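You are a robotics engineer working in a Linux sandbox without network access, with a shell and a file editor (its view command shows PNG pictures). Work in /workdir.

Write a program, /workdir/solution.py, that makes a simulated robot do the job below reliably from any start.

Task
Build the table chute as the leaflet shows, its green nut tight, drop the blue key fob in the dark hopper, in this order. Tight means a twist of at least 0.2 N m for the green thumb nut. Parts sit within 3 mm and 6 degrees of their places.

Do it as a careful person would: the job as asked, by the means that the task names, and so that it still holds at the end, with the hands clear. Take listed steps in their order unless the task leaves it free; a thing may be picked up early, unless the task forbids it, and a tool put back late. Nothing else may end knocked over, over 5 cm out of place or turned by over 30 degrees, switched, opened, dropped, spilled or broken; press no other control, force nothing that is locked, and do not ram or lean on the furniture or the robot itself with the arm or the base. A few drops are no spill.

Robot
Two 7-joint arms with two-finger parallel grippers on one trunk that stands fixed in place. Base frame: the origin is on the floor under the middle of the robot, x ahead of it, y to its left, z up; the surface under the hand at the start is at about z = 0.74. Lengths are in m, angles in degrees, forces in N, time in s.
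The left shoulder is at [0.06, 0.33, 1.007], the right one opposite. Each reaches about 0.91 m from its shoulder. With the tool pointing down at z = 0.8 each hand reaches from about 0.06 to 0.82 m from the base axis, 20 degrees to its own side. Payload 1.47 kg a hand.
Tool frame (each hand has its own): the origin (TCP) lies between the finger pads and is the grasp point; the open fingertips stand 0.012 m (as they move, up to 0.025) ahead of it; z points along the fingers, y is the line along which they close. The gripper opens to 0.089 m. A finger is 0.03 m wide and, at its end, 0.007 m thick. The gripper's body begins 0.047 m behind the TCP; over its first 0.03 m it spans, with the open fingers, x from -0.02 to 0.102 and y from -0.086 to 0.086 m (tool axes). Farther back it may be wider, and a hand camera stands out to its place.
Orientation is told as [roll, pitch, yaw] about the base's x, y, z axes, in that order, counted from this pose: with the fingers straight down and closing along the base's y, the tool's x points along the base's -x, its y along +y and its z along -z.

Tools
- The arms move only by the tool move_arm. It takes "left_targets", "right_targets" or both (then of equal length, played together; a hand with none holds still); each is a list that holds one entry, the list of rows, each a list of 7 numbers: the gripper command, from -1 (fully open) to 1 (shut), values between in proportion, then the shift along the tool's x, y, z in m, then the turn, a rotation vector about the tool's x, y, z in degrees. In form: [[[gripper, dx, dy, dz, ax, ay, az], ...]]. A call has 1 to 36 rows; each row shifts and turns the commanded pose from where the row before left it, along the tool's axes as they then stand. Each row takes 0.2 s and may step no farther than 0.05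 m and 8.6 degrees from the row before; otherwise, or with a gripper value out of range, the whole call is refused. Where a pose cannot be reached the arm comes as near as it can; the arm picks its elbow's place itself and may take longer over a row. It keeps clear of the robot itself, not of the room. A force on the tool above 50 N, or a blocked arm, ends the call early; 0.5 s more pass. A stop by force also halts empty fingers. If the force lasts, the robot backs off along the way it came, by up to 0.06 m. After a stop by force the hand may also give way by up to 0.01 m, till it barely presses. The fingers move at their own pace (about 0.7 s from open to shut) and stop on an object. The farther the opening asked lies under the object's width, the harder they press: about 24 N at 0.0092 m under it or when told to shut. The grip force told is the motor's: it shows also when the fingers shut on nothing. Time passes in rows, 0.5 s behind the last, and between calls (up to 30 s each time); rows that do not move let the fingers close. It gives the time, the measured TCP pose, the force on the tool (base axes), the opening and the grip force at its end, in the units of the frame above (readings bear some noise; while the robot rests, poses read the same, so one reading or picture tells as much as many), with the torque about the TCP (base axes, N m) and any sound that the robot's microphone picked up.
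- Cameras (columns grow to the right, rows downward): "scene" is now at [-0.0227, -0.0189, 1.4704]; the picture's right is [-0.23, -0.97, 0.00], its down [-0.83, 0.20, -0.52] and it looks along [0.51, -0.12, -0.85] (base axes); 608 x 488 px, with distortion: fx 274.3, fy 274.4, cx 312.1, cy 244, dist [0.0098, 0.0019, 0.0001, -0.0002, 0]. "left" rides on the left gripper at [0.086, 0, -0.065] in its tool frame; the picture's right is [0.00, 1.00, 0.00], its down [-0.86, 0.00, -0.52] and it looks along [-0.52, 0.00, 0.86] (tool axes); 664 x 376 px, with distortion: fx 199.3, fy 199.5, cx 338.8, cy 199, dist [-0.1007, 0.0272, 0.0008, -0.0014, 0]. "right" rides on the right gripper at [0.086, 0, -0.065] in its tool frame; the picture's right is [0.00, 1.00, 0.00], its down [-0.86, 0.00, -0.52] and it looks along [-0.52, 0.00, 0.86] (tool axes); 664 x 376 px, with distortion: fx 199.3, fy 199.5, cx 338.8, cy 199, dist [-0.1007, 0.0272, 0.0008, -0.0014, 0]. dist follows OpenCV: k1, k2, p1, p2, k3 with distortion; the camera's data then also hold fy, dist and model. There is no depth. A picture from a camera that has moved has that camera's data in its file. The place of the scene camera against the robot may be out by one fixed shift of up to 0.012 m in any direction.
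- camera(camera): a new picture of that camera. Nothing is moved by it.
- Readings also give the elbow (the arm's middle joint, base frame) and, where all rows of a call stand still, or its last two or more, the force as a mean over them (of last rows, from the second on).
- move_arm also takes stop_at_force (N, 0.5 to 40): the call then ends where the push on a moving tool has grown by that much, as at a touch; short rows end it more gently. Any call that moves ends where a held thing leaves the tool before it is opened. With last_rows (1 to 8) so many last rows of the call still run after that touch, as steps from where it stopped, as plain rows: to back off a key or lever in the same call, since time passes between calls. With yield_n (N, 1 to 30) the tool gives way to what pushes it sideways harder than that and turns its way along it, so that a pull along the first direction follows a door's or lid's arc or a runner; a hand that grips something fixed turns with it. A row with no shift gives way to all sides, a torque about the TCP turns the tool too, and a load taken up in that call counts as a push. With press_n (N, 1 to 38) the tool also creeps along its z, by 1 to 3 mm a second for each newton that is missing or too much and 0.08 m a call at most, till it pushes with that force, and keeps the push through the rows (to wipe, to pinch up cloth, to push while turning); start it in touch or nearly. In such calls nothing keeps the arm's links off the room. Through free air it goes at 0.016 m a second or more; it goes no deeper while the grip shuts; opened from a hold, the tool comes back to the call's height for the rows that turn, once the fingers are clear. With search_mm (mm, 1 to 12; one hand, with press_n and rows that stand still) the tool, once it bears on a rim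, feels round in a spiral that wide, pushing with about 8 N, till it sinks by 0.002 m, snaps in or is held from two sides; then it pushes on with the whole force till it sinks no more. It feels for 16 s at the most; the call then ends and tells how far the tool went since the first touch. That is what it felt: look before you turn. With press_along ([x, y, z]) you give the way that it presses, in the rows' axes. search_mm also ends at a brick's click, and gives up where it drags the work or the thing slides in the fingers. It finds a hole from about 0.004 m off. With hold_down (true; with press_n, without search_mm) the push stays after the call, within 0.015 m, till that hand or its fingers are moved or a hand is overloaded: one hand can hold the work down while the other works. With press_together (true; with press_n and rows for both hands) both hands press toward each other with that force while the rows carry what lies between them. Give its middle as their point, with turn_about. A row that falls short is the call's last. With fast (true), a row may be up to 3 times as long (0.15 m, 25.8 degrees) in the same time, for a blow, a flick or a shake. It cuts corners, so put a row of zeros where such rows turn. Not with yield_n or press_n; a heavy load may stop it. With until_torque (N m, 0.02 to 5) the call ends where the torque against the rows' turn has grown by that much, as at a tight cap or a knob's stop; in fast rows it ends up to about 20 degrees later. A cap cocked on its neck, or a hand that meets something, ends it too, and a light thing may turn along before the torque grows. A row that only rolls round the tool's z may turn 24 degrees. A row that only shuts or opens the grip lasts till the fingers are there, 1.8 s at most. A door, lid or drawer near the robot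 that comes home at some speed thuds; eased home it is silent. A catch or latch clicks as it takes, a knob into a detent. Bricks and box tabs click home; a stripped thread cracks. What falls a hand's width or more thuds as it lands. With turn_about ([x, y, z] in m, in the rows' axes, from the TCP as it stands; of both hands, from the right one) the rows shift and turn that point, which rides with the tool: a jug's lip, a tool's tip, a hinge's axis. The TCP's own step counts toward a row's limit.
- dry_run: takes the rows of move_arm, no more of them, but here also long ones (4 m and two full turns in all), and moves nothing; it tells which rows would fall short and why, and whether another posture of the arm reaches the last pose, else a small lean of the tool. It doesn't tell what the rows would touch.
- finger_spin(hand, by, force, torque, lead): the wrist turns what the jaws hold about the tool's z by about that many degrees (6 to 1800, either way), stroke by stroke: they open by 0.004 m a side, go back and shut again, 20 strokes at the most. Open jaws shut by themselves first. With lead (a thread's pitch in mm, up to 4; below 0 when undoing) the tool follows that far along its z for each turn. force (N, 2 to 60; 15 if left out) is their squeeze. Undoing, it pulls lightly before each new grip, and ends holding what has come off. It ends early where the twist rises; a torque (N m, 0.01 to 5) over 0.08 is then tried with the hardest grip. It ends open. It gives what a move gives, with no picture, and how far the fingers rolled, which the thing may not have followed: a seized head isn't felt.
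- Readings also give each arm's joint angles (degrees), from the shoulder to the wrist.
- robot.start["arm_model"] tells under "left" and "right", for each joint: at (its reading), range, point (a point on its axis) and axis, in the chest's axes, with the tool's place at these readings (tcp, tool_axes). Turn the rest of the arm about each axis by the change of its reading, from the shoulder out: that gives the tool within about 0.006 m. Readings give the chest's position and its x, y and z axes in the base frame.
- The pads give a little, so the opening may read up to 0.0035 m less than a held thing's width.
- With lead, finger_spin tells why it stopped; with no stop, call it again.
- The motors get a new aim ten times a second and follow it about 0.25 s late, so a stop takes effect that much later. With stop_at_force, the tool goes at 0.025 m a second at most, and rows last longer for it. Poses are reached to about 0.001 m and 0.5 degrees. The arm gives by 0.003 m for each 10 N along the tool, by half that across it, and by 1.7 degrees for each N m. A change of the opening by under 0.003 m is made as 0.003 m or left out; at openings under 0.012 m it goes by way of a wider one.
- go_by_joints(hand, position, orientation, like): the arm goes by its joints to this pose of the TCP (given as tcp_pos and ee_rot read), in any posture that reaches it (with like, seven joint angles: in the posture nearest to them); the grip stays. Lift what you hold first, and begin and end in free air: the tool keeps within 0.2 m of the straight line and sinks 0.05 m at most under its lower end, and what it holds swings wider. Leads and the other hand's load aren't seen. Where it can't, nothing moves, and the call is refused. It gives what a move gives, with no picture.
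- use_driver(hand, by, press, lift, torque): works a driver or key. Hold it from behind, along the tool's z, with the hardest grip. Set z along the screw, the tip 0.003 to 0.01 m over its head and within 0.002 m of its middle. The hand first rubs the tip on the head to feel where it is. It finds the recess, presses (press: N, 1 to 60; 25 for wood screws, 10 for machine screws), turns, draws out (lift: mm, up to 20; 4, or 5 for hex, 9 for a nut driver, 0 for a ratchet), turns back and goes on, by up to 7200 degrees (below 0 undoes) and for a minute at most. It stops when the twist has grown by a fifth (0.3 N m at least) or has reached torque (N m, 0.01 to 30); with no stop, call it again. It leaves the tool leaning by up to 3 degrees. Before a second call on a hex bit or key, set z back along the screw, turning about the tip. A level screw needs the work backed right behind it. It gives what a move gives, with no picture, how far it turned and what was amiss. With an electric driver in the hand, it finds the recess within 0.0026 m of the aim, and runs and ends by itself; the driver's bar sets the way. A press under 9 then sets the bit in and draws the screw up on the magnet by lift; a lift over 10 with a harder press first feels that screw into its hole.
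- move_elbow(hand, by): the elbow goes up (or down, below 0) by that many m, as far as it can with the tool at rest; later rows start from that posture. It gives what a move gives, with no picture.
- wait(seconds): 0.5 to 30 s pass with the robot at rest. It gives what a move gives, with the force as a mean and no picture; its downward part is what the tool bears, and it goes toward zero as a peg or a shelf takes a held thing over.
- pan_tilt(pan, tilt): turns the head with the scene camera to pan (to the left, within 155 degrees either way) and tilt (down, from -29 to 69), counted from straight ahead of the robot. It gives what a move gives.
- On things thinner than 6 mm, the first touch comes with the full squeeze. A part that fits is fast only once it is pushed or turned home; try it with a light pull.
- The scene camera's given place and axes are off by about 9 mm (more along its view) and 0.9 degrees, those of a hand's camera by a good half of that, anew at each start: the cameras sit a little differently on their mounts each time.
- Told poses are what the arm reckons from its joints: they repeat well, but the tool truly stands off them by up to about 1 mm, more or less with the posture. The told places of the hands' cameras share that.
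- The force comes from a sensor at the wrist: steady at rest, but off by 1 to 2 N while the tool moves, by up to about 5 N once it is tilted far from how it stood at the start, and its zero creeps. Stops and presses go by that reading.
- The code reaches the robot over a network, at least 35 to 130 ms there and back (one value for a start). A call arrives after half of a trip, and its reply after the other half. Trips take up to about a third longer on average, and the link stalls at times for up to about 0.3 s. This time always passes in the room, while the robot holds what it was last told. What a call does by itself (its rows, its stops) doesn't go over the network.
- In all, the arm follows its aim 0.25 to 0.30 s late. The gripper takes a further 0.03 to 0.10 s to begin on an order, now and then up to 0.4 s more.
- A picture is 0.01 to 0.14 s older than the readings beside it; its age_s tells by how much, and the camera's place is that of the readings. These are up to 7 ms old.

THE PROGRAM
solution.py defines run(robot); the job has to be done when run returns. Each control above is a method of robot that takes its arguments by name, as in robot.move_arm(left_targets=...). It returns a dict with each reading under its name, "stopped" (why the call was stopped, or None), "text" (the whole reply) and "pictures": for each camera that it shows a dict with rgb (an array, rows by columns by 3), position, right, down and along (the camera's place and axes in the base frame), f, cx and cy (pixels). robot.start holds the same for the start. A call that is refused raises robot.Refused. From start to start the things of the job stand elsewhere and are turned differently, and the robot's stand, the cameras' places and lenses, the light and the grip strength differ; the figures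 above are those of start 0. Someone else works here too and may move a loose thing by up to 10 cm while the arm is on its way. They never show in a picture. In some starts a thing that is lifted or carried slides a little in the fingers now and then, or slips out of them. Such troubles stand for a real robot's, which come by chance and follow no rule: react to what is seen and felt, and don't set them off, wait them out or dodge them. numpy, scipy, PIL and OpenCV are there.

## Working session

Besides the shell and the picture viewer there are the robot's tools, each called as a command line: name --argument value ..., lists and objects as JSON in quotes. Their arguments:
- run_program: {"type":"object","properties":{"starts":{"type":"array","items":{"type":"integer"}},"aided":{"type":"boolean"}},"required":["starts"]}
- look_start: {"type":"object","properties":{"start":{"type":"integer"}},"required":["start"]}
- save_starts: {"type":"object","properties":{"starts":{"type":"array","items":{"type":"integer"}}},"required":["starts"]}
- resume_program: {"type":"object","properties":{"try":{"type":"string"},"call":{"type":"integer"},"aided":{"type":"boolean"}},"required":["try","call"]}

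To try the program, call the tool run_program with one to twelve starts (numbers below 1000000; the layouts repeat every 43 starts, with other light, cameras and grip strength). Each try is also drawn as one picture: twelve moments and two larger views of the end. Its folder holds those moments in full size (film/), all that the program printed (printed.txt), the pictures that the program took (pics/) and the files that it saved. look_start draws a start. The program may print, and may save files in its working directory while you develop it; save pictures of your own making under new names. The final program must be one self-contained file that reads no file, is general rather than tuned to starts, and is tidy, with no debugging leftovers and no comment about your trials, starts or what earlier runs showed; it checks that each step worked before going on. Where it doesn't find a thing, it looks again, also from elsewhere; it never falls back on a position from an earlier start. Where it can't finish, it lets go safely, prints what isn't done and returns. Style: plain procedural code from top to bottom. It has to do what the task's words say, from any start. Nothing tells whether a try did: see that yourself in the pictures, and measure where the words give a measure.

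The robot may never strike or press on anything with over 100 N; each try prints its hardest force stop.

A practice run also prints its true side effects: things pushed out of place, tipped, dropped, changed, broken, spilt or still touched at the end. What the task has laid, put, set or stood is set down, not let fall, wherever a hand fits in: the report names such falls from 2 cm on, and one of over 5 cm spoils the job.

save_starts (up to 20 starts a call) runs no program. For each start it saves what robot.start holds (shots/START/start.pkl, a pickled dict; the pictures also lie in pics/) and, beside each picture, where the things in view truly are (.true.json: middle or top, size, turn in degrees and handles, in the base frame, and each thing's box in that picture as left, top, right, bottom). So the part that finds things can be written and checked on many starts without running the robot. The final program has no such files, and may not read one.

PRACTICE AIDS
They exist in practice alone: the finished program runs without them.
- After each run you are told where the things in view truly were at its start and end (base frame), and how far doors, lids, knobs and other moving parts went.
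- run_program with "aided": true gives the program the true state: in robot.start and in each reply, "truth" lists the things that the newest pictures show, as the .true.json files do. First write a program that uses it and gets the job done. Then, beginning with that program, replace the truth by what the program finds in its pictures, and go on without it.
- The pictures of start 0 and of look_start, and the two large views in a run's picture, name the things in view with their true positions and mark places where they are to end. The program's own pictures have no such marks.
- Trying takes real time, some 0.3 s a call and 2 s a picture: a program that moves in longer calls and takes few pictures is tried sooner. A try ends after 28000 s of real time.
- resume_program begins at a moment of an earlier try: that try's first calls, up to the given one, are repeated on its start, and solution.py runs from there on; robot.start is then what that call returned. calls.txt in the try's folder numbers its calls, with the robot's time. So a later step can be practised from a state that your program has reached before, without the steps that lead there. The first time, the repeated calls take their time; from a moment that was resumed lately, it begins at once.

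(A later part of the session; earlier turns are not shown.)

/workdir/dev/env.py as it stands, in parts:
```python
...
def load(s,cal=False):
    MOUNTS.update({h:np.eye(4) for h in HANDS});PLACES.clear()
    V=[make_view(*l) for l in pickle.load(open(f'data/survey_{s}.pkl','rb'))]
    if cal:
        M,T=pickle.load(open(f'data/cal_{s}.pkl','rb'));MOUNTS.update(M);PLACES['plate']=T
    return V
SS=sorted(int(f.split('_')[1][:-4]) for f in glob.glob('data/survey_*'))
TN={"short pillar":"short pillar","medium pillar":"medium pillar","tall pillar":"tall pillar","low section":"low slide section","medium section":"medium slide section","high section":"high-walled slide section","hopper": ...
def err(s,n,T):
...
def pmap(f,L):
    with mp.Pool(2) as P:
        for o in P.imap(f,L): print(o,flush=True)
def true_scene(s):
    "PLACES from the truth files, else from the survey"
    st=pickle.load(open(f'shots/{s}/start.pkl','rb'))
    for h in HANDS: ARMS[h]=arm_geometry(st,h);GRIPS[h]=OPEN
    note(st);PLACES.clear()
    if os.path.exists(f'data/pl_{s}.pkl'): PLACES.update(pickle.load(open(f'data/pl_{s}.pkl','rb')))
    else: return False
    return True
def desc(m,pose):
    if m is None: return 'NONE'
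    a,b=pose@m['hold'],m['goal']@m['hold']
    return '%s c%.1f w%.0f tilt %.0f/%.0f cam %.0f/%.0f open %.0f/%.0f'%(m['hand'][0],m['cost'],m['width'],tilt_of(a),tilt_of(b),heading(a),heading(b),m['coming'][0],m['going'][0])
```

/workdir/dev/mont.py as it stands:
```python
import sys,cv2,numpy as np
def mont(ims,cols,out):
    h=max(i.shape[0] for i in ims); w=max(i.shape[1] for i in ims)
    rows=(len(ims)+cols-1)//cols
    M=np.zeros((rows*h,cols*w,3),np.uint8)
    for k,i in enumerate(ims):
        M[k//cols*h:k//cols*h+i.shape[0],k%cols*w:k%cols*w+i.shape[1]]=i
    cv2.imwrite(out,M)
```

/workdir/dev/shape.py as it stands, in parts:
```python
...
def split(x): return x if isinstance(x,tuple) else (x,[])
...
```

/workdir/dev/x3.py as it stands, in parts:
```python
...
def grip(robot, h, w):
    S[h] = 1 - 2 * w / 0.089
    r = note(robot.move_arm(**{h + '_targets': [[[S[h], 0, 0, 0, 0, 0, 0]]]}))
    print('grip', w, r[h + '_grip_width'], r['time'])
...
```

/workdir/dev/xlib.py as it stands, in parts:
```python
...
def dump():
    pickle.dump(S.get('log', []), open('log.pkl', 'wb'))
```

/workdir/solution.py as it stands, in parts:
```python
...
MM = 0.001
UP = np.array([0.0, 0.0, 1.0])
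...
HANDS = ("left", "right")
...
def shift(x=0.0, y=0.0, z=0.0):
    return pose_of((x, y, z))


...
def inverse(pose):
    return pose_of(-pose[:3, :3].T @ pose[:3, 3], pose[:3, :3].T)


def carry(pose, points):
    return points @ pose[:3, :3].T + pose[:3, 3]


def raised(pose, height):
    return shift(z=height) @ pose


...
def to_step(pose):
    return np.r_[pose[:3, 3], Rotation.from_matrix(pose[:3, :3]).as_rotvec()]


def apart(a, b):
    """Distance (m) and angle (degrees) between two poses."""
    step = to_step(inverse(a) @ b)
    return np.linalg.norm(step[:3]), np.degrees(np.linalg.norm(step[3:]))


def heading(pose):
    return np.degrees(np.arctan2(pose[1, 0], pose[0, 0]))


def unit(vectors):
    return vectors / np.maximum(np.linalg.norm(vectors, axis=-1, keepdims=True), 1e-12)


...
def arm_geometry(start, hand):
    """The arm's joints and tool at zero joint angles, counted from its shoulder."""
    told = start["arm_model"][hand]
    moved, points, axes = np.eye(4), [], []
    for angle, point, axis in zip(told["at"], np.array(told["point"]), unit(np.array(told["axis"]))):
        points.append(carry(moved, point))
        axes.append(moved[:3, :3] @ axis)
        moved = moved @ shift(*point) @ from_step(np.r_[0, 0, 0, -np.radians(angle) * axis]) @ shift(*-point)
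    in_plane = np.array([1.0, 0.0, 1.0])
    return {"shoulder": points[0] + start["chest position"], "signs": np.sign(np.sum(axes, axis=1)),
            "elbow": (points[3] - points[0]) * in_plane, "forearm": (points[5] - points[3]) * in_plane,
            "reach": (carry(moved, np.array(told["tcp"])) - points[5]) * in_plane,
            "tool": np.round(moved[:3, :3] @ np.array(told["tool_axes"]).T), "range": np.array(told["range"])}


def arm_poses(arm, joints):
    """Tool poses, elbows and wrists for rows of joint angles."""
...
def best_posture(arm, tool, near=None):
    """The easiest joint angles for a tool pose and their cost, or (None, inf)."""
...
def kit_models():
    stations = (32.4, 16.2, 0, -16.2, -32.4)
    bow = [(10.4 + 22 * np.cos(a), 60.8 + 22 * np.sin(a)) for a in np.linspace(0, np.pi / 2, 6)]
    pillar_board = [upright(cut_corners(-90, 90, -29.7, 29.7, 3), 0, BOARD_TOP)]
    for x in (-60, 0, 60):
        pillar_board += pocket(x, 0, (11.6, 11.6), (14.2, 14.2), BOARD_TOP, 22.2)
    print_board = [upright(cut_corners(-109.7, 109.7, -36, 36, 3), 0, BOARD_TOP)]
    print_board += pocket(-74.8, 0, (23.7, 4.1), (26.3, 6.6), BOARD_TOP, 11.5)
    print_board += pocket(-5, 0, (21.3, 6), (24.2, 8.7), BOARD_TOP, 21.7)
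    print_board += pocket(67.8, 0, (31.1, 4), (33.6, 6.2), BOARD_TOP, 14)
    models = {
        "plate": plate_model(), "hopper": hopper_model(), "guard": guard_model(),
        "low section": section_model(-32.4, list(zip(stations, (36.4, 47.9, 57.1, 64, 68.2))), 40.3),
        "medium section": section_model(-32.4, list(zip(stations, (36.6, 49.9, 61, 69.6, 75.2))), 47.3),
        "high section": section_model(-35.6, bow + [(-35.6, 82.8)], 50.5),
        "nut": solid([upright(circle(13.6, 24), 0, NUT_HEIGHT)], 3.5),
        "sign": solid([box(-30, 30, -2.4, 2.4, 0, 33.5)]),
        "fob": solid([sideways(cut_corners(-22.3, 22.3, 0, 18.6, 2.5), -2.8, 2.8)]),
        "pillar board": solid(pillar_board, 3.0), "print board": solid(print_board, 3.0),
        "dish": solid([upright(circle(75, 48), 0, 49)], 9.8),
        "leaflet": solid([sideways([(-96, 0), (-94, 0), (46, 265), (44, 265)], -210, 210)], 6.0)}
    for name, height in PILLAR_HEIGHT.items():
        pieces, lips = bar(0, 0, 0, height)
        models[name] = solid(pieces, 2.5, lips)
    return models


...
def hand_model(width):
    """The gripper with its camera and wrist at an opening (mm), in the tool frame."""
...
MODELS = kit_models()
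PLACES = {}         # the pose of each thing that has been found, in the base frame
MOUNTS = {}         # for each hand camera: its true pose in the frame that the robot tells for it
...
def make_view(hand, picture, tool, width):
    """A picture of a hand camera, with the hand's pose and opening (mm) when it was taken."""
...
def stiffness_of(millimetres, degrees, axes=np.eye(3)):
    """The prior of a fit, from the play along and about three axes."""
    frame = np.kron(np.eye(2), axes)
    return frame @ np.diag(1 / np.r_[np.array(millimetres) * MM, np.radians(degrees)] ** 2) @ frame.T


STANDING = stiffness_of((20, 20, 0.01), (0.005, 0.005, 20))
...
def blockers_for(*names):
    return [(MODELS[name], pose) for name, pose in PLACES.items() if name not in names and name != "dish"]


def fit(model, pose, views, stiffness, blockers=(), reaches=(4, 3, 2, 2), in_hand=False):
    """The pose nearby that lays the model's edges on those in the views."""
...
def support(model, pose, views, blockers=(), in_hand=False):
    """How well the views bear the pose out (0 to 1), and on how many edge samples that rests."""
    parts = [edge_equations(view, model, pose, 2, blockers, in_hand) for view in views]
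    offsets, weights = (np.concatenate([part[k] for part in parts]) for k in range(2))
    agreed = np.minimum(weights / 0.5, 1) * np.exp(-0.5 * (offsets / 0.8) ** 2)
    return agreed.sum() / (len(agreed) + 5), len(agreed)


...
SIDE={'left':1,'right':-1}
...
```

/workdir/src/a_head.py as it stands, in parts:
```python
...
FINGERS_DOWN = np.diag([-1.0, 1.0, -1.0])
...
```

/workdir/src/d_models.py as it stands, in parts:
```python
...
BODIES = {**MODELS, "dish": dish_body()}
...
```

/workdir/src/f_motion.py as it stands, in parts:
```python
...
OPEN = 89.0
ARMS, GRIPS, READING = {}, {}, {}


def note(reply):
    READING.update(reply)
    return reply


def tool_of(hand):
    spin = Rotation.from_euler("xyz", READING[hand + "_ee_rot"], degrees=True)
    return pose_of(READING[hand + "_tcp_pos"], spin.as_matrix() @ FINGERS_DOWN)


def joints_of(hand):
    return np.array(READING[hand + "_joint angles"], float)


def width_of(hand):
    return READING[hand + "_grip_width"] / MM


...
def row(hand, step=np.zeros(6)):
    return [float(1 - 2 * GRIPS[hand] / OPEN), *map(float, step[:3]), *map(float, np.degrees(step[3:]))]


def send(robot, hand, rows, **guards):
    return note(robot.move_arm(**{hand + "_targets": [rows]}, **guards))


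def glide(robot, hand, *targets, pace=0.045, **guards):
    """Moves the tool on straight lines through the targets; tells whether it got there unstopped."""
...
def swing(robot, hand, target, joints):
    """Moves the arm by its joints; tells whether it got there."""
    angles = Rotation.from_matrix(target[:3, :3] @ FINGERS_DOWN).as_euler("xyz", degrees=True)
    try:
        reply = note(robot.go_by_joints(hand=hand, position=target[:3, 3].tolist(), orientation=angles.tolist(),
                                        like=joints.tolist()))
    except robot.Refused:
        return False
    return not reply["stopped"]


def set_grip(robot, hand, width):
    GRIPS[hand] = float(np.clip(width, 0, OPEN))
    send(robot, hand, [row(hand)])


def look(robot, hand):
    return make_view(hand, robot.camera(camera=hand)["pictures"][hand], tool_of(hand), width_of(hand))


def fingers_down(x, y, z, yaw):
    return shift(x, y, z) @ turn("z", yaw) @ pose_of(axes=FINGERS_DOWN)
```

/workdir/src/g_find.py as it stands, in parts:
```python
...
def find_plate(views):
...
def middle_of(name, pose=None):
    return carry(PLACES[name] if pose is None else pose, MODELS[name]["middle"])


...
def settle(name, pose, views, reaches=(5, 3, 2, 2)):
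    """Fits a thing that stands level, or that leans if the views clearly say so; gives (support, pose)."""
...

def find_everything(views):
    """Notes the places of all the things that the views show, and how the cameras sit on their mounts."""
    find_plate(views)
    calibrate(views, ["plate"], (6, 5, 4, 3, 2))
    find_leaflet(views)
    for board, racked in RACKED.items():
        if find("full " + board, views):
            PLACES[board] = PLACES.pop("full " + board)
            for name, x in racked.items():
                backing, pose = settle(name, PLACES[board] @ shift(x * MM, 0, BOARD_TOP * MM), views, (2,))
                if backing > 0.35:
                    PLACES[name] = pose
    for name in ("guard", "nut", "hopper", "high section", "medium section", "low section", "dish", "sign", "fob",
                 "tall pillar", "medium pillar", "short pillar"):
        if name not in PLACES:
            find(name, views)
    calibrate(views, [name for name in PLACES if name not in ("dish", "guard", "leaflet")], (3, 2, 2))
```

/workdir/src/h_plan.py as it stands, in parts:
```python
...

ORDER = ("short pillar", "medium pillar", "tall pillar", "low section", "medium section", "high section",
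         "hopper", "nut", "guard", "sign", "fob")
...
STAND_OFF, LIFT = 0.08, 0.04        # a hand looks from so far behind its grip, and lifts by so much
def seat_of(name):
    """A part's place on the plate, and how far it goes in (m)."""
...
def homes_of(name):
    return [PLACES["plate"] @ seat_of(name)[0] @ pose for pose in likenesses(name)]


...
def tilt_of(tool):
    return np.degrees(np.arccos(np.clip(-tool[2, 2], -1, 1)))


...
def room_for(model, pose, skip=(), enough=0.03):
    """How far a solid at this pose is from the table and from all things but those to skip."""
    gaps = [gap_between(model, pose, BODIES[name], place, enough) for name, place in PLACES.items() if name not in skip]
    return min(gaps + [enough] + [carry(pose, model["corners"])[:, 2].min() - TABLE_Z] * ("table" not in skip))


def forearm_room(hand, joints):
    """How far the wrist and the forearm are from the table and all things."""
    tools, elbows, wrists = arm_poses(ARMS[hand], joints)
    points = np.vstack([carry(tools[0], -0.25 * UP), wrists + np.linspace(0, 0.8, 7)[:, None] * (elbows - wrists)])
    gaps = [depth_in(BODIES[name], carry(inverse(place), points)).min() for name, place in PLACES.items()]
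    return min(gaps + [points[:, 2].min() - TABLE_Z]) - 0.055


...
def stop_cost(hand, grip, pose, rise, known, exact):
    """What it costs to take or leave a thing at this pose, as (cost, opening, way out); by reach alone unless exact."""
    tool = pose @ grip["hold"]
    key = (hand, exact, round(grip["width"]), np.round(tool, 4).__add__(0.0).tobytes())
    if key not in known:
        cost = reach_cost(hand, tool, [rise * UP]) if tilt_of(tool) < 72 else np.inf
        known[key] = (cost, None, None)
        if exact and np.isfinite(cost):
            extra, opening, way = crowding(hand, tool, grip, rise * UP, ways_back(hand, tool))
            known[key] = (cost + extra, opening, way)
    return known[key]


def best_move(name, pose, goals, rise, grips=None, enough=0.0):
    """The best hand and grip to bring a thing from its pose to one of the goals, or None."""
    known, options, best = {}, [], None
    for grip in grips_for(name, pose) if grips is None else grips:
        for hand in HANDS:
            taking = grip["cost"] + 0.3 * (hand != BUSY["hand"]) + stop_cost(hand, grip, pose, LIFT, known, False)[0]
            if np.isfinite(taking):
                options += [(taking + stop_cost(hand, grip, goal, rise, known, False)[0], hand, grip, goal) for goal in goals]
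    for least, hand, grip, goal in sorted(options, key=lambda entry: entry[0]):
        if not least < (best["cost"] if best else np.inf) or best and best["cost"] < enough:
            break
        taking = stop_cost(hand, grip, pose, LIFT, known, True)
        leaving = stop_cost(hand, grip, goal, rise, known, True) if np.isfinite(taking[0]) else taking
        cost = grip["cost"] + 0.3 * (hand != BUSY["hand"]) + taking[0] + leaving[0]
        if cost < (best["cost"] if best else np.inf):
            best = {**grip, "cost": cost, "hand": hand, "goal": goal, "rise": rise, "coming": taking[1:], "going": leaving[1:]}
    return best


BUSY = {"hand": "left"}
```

View /workdir/view/a.png

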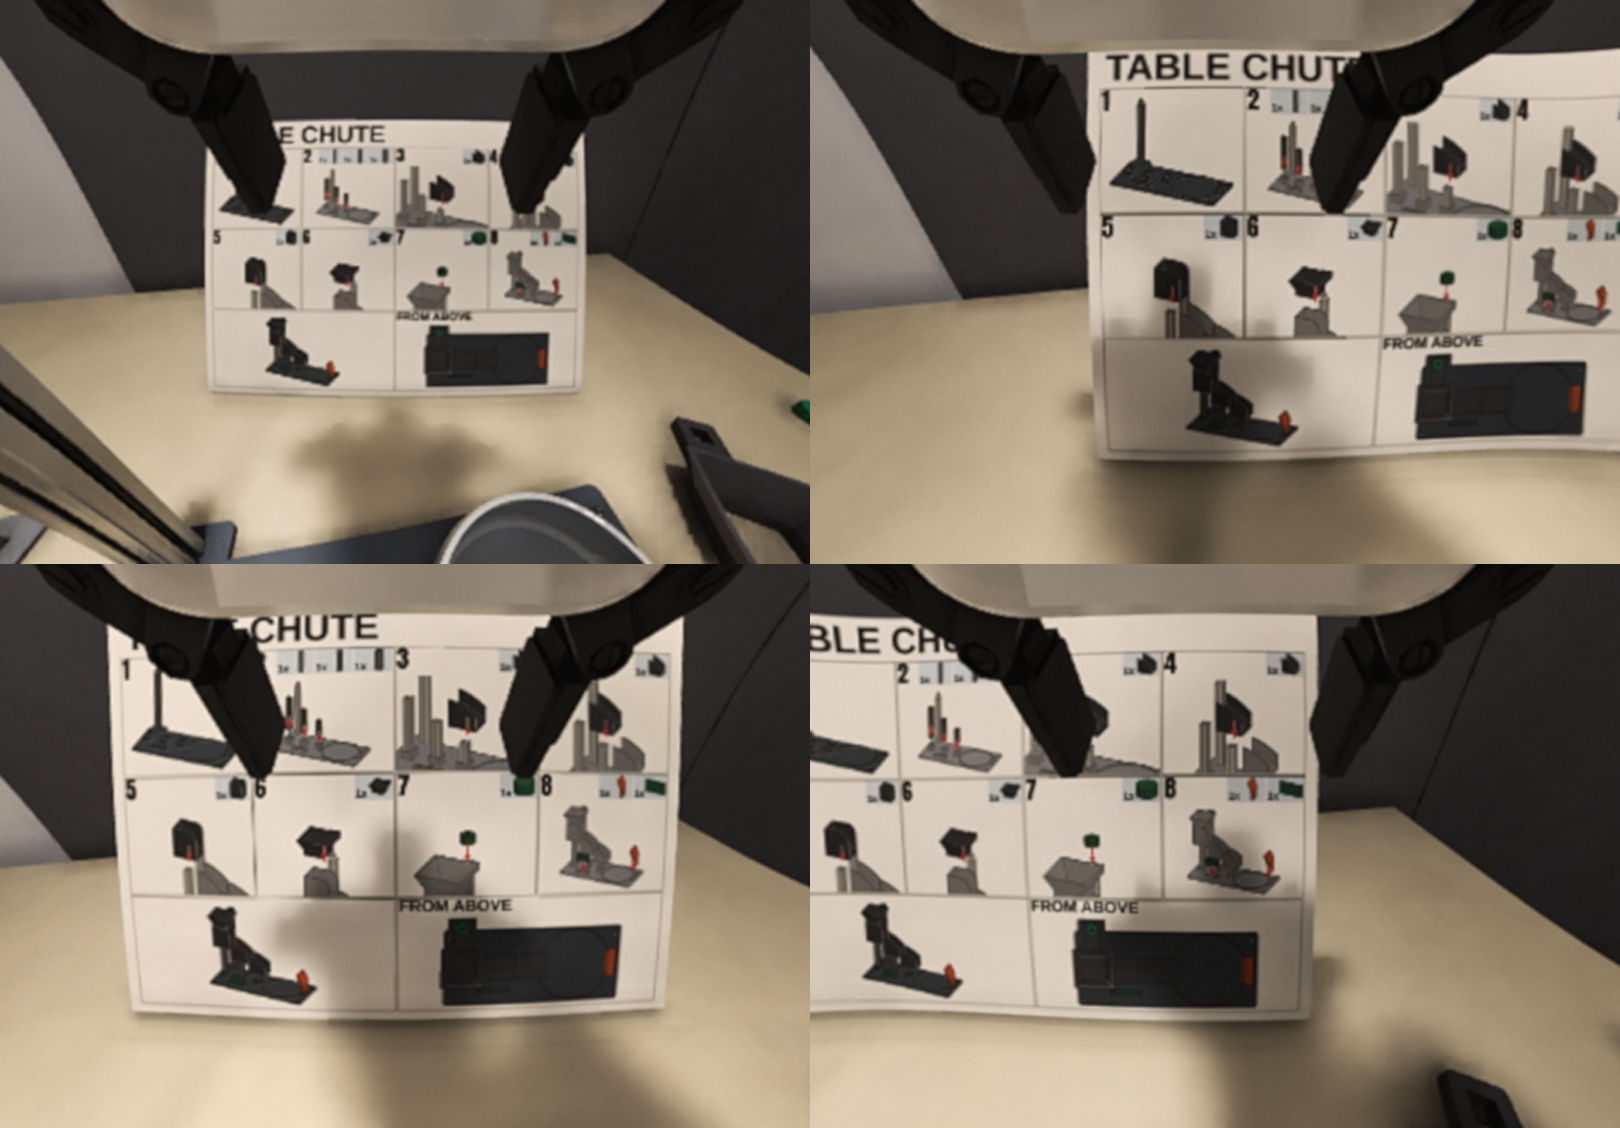

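```bash
cd /workdir && python3 - <<'E'
import re
p='src/h_plan.py';s=open(p).read()
s=s.replace('''    key = (hand, exact, round(grip["width"]), np.round(tool, 4).__add__(0.0).tobytes())''','''    key = (hand, exact, round(grip["width"]), np.round(tool * 1e4).astype(int).tobytes())''')
s=s.replace('''

BUSY = {"hand": "left"}
''','')
open(p,'w').write(s)
p='src/f_motion.py';s=open(p).read()
s=s.replace('''ARMS, GRIPS, READING = {}, {}, {}
''','''SIDE = {"left": 1, "right": -1}
ARMS, GRIPS, READING = {}, {}, {}
BUSY = {"hand": "right"}        # the hand that works; the other one is parked
HELD = {}                       # the name of what the busy hand holds, and its hold on it
''')
open(p,'w').write(s)
E
cat > src/i_route.py <<'E'
# ---------------------------------------------------------------- routes through free air

MARGIN = 0.02


def held_pose(tool):
    return tool @ inverse(HELD["hold"])


def room_at(hand, tool, joints):
    """How far the arm, its hand and what it holds are from the table and all things."""
    solids = [(hand_model(width_of(hand)), tool)] + ([(BODIES[HELD["name"]], held_pose(tool))] if HELD else [])
    return min([room_for(model, pose, enough=MARGIN) for model, pose in solids] + [forearm_room(hand, joints)])


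def ladder(hand, tool, joints):
    """Poses that lead up and away from a pose step by step, each with its joint angles."""
    rungs, room = [(tool, joints)], room_at(hand, tool, joints)
    while len(rungs) < 11 and tool[2, 3] < 1.22:
        inward = unit((ARMS[hand]["shoulder"] - tool[:3, 3]) * (1, 1, 0))
        options = []
        for rank, way in enumerate((UP, -tool[:3, 2], UP + inward, UP - inward, inward)):
            step = 0.04 * unit(way)
            posture = best_posture(ARMS[hand], shift(*step) @ tool, joints)[0]
            if posture is not None and np.abs(posture - joints).max() < 45:
                rooms = [room_at(hand, shift(*step * share) @ tool, posture) for share in (0.3, 0.65, 1)]
                options.append((min(*rooms, room + MM, 0.008) - rank * 0.1 * MM, rooms[-1], step, posture))
                if min(rooms) >= min(room, 0.008):
                    break
        least, reached, step, posture = max(options, key=lambda entry: entry[0], default=(-np.inf,) * 4)
        if least < min(room - MM, 0.003):
            break
        tool, joints, room = shift(*step) @ tool, posture, reached
        rungs.append((tool, joints))
    return rungs


def swing_is_clear(hand, start, end):
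    """Whether the arm keeps its margin, and the tool near the straight line, on the way between two postures."""
    path = np.linspace(start, end, int(np.abs(end - start).max() / 2.5) + 2)
    tools = arm_poses(ARMS[hand], path)[0]
    places = tools[:, :3, 3]
    line = np.linspace(places[0], places[-1], 30)
    if (places[:, 2].min() < min(places[0, 2], places[-1, 2]) - 0.04
            or np.linalg.norm(places[:, None] - line, axis=2).min(axis=1).max() > 0.17):
        return False
    coarse_first = sorted(range(len(path)), key=lambda k: (k not in (0, len(path) - 1), k % 5))
    return all(room_at(hand, tools[k], path[k]) >= MARGIN for k in coarse_first)


def swings_between(hand, start, end, detour):
    """Clear swings from one posture to another as (pose, joints), straight or by way of a high pose; else None."""
    arm = ARMS[hand]
    last = (arm_poses(arm, end)[0][0], end)
    if not detour:
        return [last] if swing_is_clear(hand, start, end) else None
    halfway = (start + end) / 2
    for height in (1.1, 1.2, 1.28):
        tool = arm_poses(arm, halfway)[0][0]
        tool = within_reach(hand, raised(tool, max(height - tool[2, 3], 0)))
        joints = best_posture(arm, tool, halfway)[0]
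        if joints is not None and swing_is_clear(hand, start, joints) and swing_is_clear(hand, joints, end):
            return [(tool, joints), last]
    return None


def within_reach(hand, tool):
    """The pose, drawn level toward the middle of the arm's reach till the arm gets there with ease."""
    for _ in range(40):
        if best_posture(ARMS[hand], tool)[1] < 5:
            break
        tool = shift(*0.02 * unit(np.array([0.4, SIDE[hand] * 0.3, tool[2, 3]]) - tool[:3, 3])) @ tool
    return tool


def route_to(hand, target):
    """The lowest clear route as (poses to climb through, swings, poses to sink through), or None."""
    joints = best_posture(ARMS[hand], target)[0]
    if joints is None:
        return None
    out, back = ladder(hand, tool_of(hand), joints_of(hand)), ladder(hand, target, joints)
    free_out, free_back = ([k for k, rung in enumerate(rungs) if room_at(hand, *rung) >= MARGIN] for rungs in (out, back))
    pairs = sorted(((i, j) for i in free_out for j in free_back), key=lambda pair: pair[0] ** 2 + pair[1] ** 2)
    for detour in (False, True):
        for i, j in pairs[::-1][:12] if detour else pairs:
            swings = swings_between(hand, out[i][1], back[j][1], detour)
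            if swings:
                return ([pose for pose, _ in out[1:i + 1]], swings[:-1] + [back[j]], [pose for pose, _ in back[:j][::-1]])
    return None


def travel(robot, hand, target):
    """Brings the tool to the target through free air; tells whether it got there unstopped."""
    distance, angle = apart(tool_of(hand), target)
    if distance < 0.012 and angle < 8:
        return glide(robot, hand, target)
    route = route_to(hand, target)
    if route is None:
        return False
    climb, swings, sink = route
    return (glide(robot, hand, *climb) and all(swing(robot, hand, *stage) for stage in swings)
            and glide(robot, hand, *sink))


def park(robot, hand):
    """Puts a hand up and aside, turned as it needs the least motion."""
    spots = [fingers_down(0.27, SIDE[hand] * 0.55, 1.13, yaw) for yaw in range(0, 360, 30)]
    spots.sort(key=lambda spot: best_posture(ARMS[hand], spot, joints_of(hand))[1])
    return any(travel(robot, hand, spot) for spot in spots[:3])


def use(robot, hand):
    """Makes this hand the busy one; tells whether the other is out of its way."""
    if BUSY["hand"] != hand and park(robot, BUSY["hand"]):
        BUSY["hand"] = hand
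    return BUSY["hand"] == hand


# ---------------------------------------------------------------- looking round

def look_round(robot, hand, spot, height, back):
    """Views of a spot on the table from four sides."""
    views = []
    if use(robot, hand):
        set_grip(robot, hand, OPEN)
        bearing = np.degrees(np.arctan2(*(spot - ARMS[hand]["shoulder"])[1::-1]))
        turns = (50, 135, 225, 310) if SIDE[hand] * joints_of(hand)[6] < 0 else (310, 225, 135, 50)
        for degrees in turns:
            tool = fingers_down(*spot[:2], height, bearing + SIDE[hand] * degrees) @ shift(x=back)
            if travel(robot, hand, within_reach(hand, tool)):
                views.append(look(robot, hand))
    return views


def survey(robot):
    """Views of the whole table, each half by the hand on its side."""
    views = []
    for hand in sorted(HANDS, key=lambda hand: hand != BUSY["hand"]):
        spot = carry(PLACES["plate"], np.array([0.03, 0.075 + SIDE[hand] * 0.225, 0]))
        views += look_round(robot, hand, spot, 1.08, 0.10)
    return views


E
cat > src/j_work.py <<'E'
# ---------------------------------------------------------------- taking and putting

def follow(name, view):
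    """Fits a known thing anew in one view; tells whether it is still about there."""
    backing, pose = settle(name, PLACES[name], [view])
    if backing > SEEN:
        PLACES[name] = pose
    return backing > SEEN


def follow_plate(view, blockers=()):
    """Fits the plate, with all that has been built on it, anew in one view."""
    built = [name for name in BUILT if name in PLACES]
    blockers = blockers_for("plate") + list(blockers)
    pose = fit(MODELS["plate"], PLACES["plate"], [view], STANDING, blockers)
    seen = support(MODELS["plate"], pose, [view], blockers) > 0.3
    if seen:
        change = pose @ inverse(PLACES["plate"])
        PLACES.update({name: change @ PLACES[name] for name in built + ["plate"]})
    return seen


def follow_held(view):
    """Fits the held thing in the hand."""
    model, tool = MODELS[HELD["name"]], view["tool"]
    blockers = [(hand_model(view["width"]), tool)]
    stiffness = stiffness_of((3, 2, 0.1), (0.03, 1, 0.03), tool[:3, :3])
    pose = fit(model, held_pose(tool), [view], stiffness, blockers, (6, 4, 3, 2), in_hand=True)
    HELD["hold"] = inverse(pose) @ tool
    return support(model, pose, [view], blockers, in_hand=True)


def holds(hand, move):
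    return -5 < width_of(hand) - move["width"] < 2.5


def take(robot, move):
    """Looks at a thing from close by, grips it and lifts it; tells whether the hand holds it."""
    name, hand, (opening, way) = move["name"], move["hand"], move["coming"]
    planned = PLACES[name]
    if not use(robot, hand):
        return False
    set_grip(robot, hand, opening)
    if not travel(robot, hand, shift(*way) @ planned @ move["hold"]):
        return False
    if not follow(name, look(robot, hand)):
        return False
    distance, angle = apart(planned, PLACES[name])
    if distance > 0.005 or angle > 5:
        return False
    tool = PLACES[name] @ move["hold"]
    if glide(robot, hand, shift(*way * 0.8) @ tool, tool, stop_at_force=6):
        set_grip(robot, hand, 0)
        if holds(hand, move):
            HELD.update(name=name, hold=move["hold"])
            del PLACES[name]
            glide(robot, hand, raised(tool, LIFT), pace=0.015)
            return True
    set_grip(robot, hand, opening)
    glide(robot, hand, shift(*way) @ tool)
    return False


def height_over(hand, goal):
    return middle_of(HELD["name"], held_pose(tool_of(hand)))[2] - middle_of(HELD["name"], goal)[2]


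def press_down(robot, hand, newtons, **guards):
    down = (-tool_of(hand)[2, :3]).tolist()
    return send(robot, hand, [row(hand)] * 5, press_n=newtons, press_along=down, **guards)


def put(robot, move):
    name, hand, (opening, way) = move["name"], move["hand"], move["going"]
    on_plate = inverse(PLACES["plate"]) @ move["goal"]
    travel(robot, hand, raised(move["goal"], move["rise"]) @ HELD["hold"])
    view = look(robot, hand)
    follow_held(view)
    follow_plate(view, [(MODELS[name], held_pose(view["tool"]))])
    goal = PLACES["plate"] @ on_plate
    tool = goal @ HELD["hold"]
    depth = seat_of(name)[1]
    glide(robot, hand, raised(tool, depth + 0.006), pace=0.01)
    glide(robot, hand, raised(tool, -0.004), pace=0.004, stop_at_force=5)
    if name == "nut":
        look(robot, hand)
        for _ in range(4):
            reply = note(robot.finger_spin(hand=hand, by=1800, torque=0.3, lead=1.0))
            look(robot, hand)
            if height_over(hand, goal) < 0.001:
                break
    elif name != "fob":
        if height_over(hand, goal) > 0.003:
            look(robot, hand)
            press_down(robot, hand, 14, search_mm=5)
        press_down(robot, hand, 14)
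        look(robot, hand)
    PLACES[name] = goal
    HELD.clear()
    set_grip(robot, hand, opening)
    glide(robot, hand, shift(*way) @ tool_of(hand), pace=0.02)
    look(robot, hand)
    BUILT.append(name)


BUILT = []


def run(robot):
    note(robot.start)
    for hand in HANDS:
        ARMS[hand], GRIPS[hand], MOUNTS[hand] = arm_geometry(robot.start, hand), OPEN, np.eye(4)
    views = [make_view(hand, robot.start["pictures"][hand], tool_of(hand), width_of(hand)) for hand in HANDS]
    find_plate(views)
    use(robot, "left")
    find_everything(views + survey(robot))
    for name in ORDER:
        for _ in range(3):
            move = best_move(name, PLACES[name], homes_of(name), seat_of(name)[1] + 0.012)
            if move and take(robot, move):
                put(robot, move)
                break
E
cat > dev/tail.py <<'E'


# ---- development logging
import pickle as _pk, time as _tm, traceback as _tb
_LOG = open('dev.txt', 'w'); _SHOTS = []; _DEPTH = [0]; _TRUTH = {}; _CALLS = [0]
np.set_printoptions(precision=1, suppress=True, linewidth=200)
_TN={"short pillar":"short pillar","medium pillar":"medium pillar","tall pillar":"tall pillar","low section":"low slide section","medium section":"medium slide section","high section":"high-walled slide section","hopper":"dark hopper","nut":"green thumb nut","guard":"orange dish guard","sign":"green sign","fob":"blue key fob","dish":"clear dish","print board":"print board","pillar board":"pillar board","leaflet":"chute leaflet"}
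def _log(*a):
    print('%4d %6.1f ' % (_CALLS[0], READING.get('time', 0)) + '  ' * _DEPTH[0], *a, file=_LOG, flush=True)
def _brief(x):
    if isinstance(x, dict):
        if 'coming' in x:
            a, b = (PLACES[x['name']] if x['name'] in PLACES else np.eye(4)) @ x['hold'], x['goal'] @ x['hold']
            return '<%s %s c%.1f w%.0f tilt %.0f/%.0f cam %.0f/%.0f open %.0f/%.0f>' % (x['name'], x['hand'], x['cost'], x['width'], tilt_of(a), tilt_of(b), heading(a), heading(b), x['coming'][0], x['going'][0])
        return 'view' if 'image' in x else 'dict'
    if isinstance(x, np.ndarray): return '%s y%.0f' % (x[:3, 3] * 1000, heading(x)) if x.shape == (4, 4) else str(x * 1000 if np.abs(x).max() < 2 else x)
    if isinstance(x, (list, tuple)): return '[%d]' % len(x) if len(x) > 3 or isinstance(x, list) else '(' + ','.join(map(_brief, x)) + ')'
    if isinstance(x, (float, np.floating)): return '%.3f' % x
    return '' if isinstance(x, _Robot) else str(x)
def _state(): return {**{k: v for k, v in PLACES.items()}, **({'held': HELD['hold']} if HELD else {})}
def _wrap(name, changes=False):
    if name not in globals(): return
    f = globals()[name]
    def g(*a, **k):
        before, t = _state(), _tm.process_time()
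        _log(name, *map(_brief, a)); _DEPTH[0] += 1
        try: r = f(*a, **k)
        finally: _DEPTH[0] -= 1
        extra = ''
        if changes:
            for n, p in _state().items():
                if n in before and p is not before[n] and (n == 'plate' or n not in BUILT):
                    if n == 'held': d = to_step(inverse(p) @ before[n]); d[:3] = carry(inverse(p), MODELS[HELD['name']]['middle']) - carry(inverse(before[n]), MODELS[HELD['name']]['middle'])
                    else: d = np.r_[middle_of(n, p) - middle_of(n, before[n]), to_step(p @ inverse(before[n]))[3:]]
                    extra += ' %s%s' % (n, d * [1e3, 1e3, 1e3, 57.3, 57.3, 57.3])
        _log('=', name, _brief(r), extra, 'cpu%.0f' % (_tm.process_time() - t) if _tm.process_time() - t > 1 else '')
        return r
    globals()[name] = g
class _Robot:
    def __init__(s, r): s.r, s.start, s.Refused = r, r.start, r.Refused
    def __getattr__(s, n):
        def g(**k):
            _CALLS[0] += 1
            hand = k.get('hand') or k.get('camera') or ('left' if 'left_targets' in k else 'right')
            try: r = getattr(s.r, n)(**k)
            except s.r.Refused as e:
                _log('!REFUSED', n, e); raise
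            for t in r.get('truth') or []:
                t = t if isinstance(t, dict) else {}
                if 'centre' in t:
                    old = _TRUTH.get(t['name'])
                    if old and np.linalg.norm(np.subtract(old['centre'], t['centre'])) > 0.0025 and t['name'] != _TN.get(HELD.get('name')):
                        _log('#MOVED', t['name'], old['centre'], old['yaw'], '->', t['centre'], t['yaw'], t['tilt'])
                    _TRUTH[t['name']] = t
            if n == 'camera':
                pic = {a: b for a, b in r['pictures'][hand].items() if a != 'rgb'}
                _SHOTS.append(dict(call=_CALLS[0], hand=hand, pic=pic, tool=tool_of(hand), width=width_of(hand), places=dict(PLACES), mounts=dict(MOUNTS), held=dict(HELD), built=list(BUILT), truth=r.get('truth'), reading={a: b for a, b in READING.items() if a not in ('pictures', 'truth', 'text', 'arm_model')}))
                t = _TRUTH.get(_TN.get(HELD.get('name')))
                _log('.look', hand, 'held err %s yaw %s tilt %s' % ((middle_of(HELD['name'], held_pose(tool_of(hand))) - t['centre']) * 1000, t['yaw'], t['tilt']) if t and r.get('truth') else '')
                return r
            rows = (k.get('left_targets') or k.get('right_targets') or [[]])[0]
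            opts = {a: b for a, b in k.items() if a not in ('left_targets', 'right_targets', 'hand', 'position', 'orientation', 'like', 'press_along')}
            odd = ''
            if n == 'go_by_joints':
                odd = 'dt%.1f dq%.0f off%.0f' % (r['time'] - READING['time'], np.abs(np.subtract(k['like'], joints_of(hand))).max(), np.abs(np.subtract(k['like'], r[hand + '_joint angles'])).max())
            said = [l for l in r['text'].split('\n') if l.strip() and l.split(':')[0].strip() not in r]
            _log('.' + n, hand[0], len(rows) or '', opts or '', odd, np.array(r[hand + '_tcp_pos']) * 1000, 'F', np.array(r[hand + '_force']), 'w%.1f' % (r[hand + '_grip_width'] * 1000), r['stopped'] or '', ' | '.join(said)[:400],
                 {a: r[a] for a in r if a not in s.start and a not in ('stopped', 'text', 'truth')} or '')
            return r
        return g
for _n in ('take', 'put', 'best_move', 'next_move', 'park', 'survey', 'find_everything', 'look_round', 'search_for', 'build', 'find', 'tighten', 'feel_home', 'let_go', 'route_to', 'set_aside', 'shift_dish'): _wrap(_n)
for _n in ('follow', 'follow_plate', 'follow_held', 'sits_home', 'check_near'): _wrap(_n, True)
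_run = run
def run(robot):
    try: _run(_Robot(robot))
    except Exception:
        _log(_tb.format_exc()); print(_tb.format_exc()[-600:])
    _pk.dump(_SHOTS, open('shots.pkl', 'wb'))
E
cat > mk.sh <<'E'
#!/bin/sh
cd /workdir && cat src/*.py dev/tail.py > solution.py && python3 -c "import ast;ast.parse(open('solution.py').read())" && wc -l solution.py
E
chmod +x mk.sh; printf '\n\n' >> src/h_plan.py; ./mk.sh; cat runs/007_start0/calls.txt | head -20; python3 -c "
import pickle;st=pickle.load(open('shots/0/start.pkl','rb'));print(list(st))"
```

```text
1478 solution.py
1 3.4 s go_by_joints
2 4.6 s go_by_joints
3 4.6 s camera
4 7.0 s go_by_joints
5 7.1 s camera
6 9.3 s go_by_joints
7 9.3 s camera
8 11.7 s go_by_joints
9 11.8 s camera
10 17.4 s go_by_joints
11 19.7 s go_by_joints
12 19.8 s camera
13 21.9 s go_by_joints
14 22.0 s camera
15 24.2 s go_by_joints
16 24.2 s camera
17 26.4 s go_by_joints
18 26.6 s camera
19 27.4 s move_arm
20 28.1 s move_arm
['stopped', 'text', 'time', 'left_tcp_pos', 'left_ee_rot', 'left_force', 'left_moment', 'left_grip_width', 'left_grip_force', 'left_joint angles', 'left_elbow', 'right_tcp_pos', 'right_ee_rot', 'right_force', 'right_moment', 'right_grip_width', 'right_grip_force', 'right_joint angles', 'right_elbow', 'chest position', 'chest axes', 'head pan, tilt', 'pictures', 'arm_model']
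```

```bash
cd /workdir && cat > dev/r1.py <<'E'
exec(open("dev/env.py").read())
def set_arm(h,q):
    T=arm_poses(ARMS[h],q)[0][0]
    READING[h+'_tcp_pos']=T[:3,3];READING[h+'_ee_rot']=Rotation.from_matrix(T[:3,:3]@FINGERS_DOWN).as_euler('xyz',degrees=True);READING[h+'_joint angles']=q
def go(h,T):
    t=time.time();r=route_to(h,T);set_arm(h,best_posture(ARMS[h],T)[0])
    return 'NOROUTE' if r is None else '%d/%d/%d t%.1f'%(*map(len,r),time.time()-t)
def one(s):
    true_scene(s);o=[str(s)]
    for n in ORDER:
        t=time.time();P=PLACES[n];m=best_move(n,P,homes_of(n),seat_of(n)[1]+0.012)
        if m is None: o.append('  '+n+' NONE');continue
        h=m['hand'];BUSY['hand']=h;READING[h+'_grip_width']=m['coming'][0]*MM
        a=go(h,shift(*m['coming'][1])@P@m['hold'])
        set_arm(h,best_posture(ARMS[h],raised(P@m['hold'],LIFT))[0]);HELD.update(name=n,hold=m['hold']);del PLACES[n];READING[h+'_grip_width']=m['width']*MM
        b=go(h,raised(m['goal'],m['rise'])@m['hold']);HELD.clear();PLACES[n]=m['goal']
        set_arm(h,best_posture(ARMS[h],shift(*m['going'][1])@m['goal']@m['hold'])[0])
        o.append('  %s: %s | %s | %s'%(n,desc(m,P),a,b))
    return '\n'.join(o)
pmap(one,[int(a) for a in sys.argv[1:]] or SS)
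E
python3 dev/r1.py 0 7
```

```text
0
  short pillar: r c2.5 w20 tilt 10/10 cam 5/-90 open 40/40 | 0/1/1 t0.1 | 0/1/1 t0.2
  medium pillar: l c0.7 w20 tilt 0/0 cam -108/90 open 40/40 | 0/1/0 t0.0 | 5/1/6 t0.9
  tall pillar: l c0.4 w20 tilt 0/0 cam 73/180 open 40/40 | 3/1/1 t0.1 | 0/1/3 t0.3
  low section: l c0.3 w56 tilt 0/0 cam 76/90 open 76/76 | 1/1/2 t0.2 | 3/1/3 t0.2
  medium section: l c0.3 w56 tilt 0/0 cam -56/-90 open 76/76 | 2/1/3 t0.2 | 4/1/4 t0.3
  high section: l c0.6 w56 tilt 0/0 cam -29/-90 open 76/76 | 0/1/1 t0.1 | 2/1/2 t0.2
  hopper: r c1.8 w32 tilt 0/0 cam 95/-0 open 52/52 | 1/1/0 t0.2 | 0/1/1 t0.2
  nut: r c2.6 w27 tilt 0/0 cam -123/-15 open 47/47 | 0/1/0 t0.1 | 0/1/2 t0.2
  guard: r c5.5 w58 tilt 43/40 cam -104/-90 open 78/78 | 3/1/4 t0.2 | 4/1/2 t0.2
  sign: r c10.3 w60 tilt 30/30 cam 178/180 open 80/80 | 9/2/9 t0.1 | 10/2/10 t0.2
  fob: l c2.3 w6 tilt 0/0 cam -93/180 open 26/26 | 2/1/0 t0.1 | 1/1/2 t0.2
7
  short pillar NONE
  medium pillar: r c0.4 w20 tilt 0/0 cam -91/-90 open 40/40 | 0/1/0 t0.1 | 4/1/6 t0.4
  tall pillar: r c0.5 w20 tilt 0/0 cam -2/90 open 40/40 | 2/1/2 t0.1 | 0/1/2 t0.2
  low section: r c0.5 w56 tilt 10/10 cam -64/-90 open 76/76 | 1/1/1 t0.1 | 3/1/4 t0.2
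  medium section: r c0.4 w56 tilt 0/0 cam -62/-90 open 76/76 | 2/1/1 t0.1 | 1/1/3 t0.2
  high section: r c0.5 w56 tilt 0/0 cam -0/-90 open 76/76 | 2/1/0 t0.1 | 3/1/3 t0.2
  hopper: r c1.6 w32 tilt 0/0 cam -16/-0 open 52/52 | 1/1/0 t0.1 | 1/1/1 t0.2
  nut: r c3.6 w27 tilt 10/10 cam 103/45 open 47/47 | 0/1/0 t0.1 | 1/1/1 t0.1
  guard: r c5.0 w58 tilt 42/40 cam -144/-90 open 78/78 | 0/1/0 t0.1 | 2/1/3 t0.2
  sign: r c8.4 w60 tilt 30/30 cam -168/180 open 80/80 | 0/1/0 t0.1 | 10/2/10 t0.2
  fob: r c1.7 w6 tilt 0/0 cam 104/-0 open 26/26 | 10/2/10 t0.2 | 0/1/2 t0.3
```

run_program --starts '[0]' --aided true

```text
start 0: the program ran to its end; ended at 600 s after 230 calls; force stops 0; side effects: none; picture: runs/008_start0/film.png
truly, at the start (base frame, m): short pillar middle [0.64, -0.029, 0.773], turned -172.0 degrees; low slide section middle [0.41, 0.066, 0.774], turned -104.0 degrees; medium pillar middle [0.566, 0.216, 0.797], turned -105.0 degrees; medium slide section middle [0.424, 0.231, 0.777], turned -56.0 degrees; tall pillar middle [0.582, 0.274, 0.818], turned -105.0 degrees; high-walled slide section middle [0.285, 0.005, 0.781], turned -28.0 degrees; dark hopper middle [0.401, -0.534, 0.762], turned 5.0 degrees; green sign middle [0.282, -0.47, 0.763], turned -92.0 degrees; orange dish guard middle [0.289, -0.225, 0.745], turned 165.0 degrees; green thumb nut middle [0.316, -0.61, 0.747], turned -75.0 degrees; blue key fob middle [0.289, -0.327, 0.755], turned -92.0 degrees; dark hopper top [0.403, -0.562, 0.754], turned 5.0 degrees; clear dish middle [0.44, -0.266, 0.772], turned -90.0 degrees; print board middle [0.285, -0.402, 0.751], turned -92.0 degrees
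truly, at the end (base frame, m): low slide section middle [0.441, -0.178, 0.834], turned -90.0 degrees; medium pillar middle [0.44, -0.104, 0.799], turned 90.0 degrees; medium slide section middle [0.388, 0.293, 0.777], turned -57.0 degrees; tall pillar middle [0.44, -0.037, 0.82], turned 0.0 degrees; high-walled slide section middle [0.614, 0.208, 0.779], turned 155.0 degrees; dark hopper middle [0.469, -0.038, 0.984], turned -90.0 degrees; green sign middle [0.392, -0.103, 0.765], turned -90.0 degrees; orange dish guard middle [0.44, -0.344, 0.793], turned -180.0 degrees; green thumb nut middle [0.522, -0.038, 0.983], turned 38.0 degrees; blue key fob middle [0.263, -0.214, 0.743], turned -9.0 degrees; dark hopper top [0.44, -0.038, 0.976], turned -90.0 degrees; clear dish middle [0.44, -0.266, 0.772], turned -90.0 degrees; print board middle [0.286, -0.402, 0.751], turned -93.0 degrees; pillar board middle [0.567, 0.217, 0.751], turned -105.0 degrees
```

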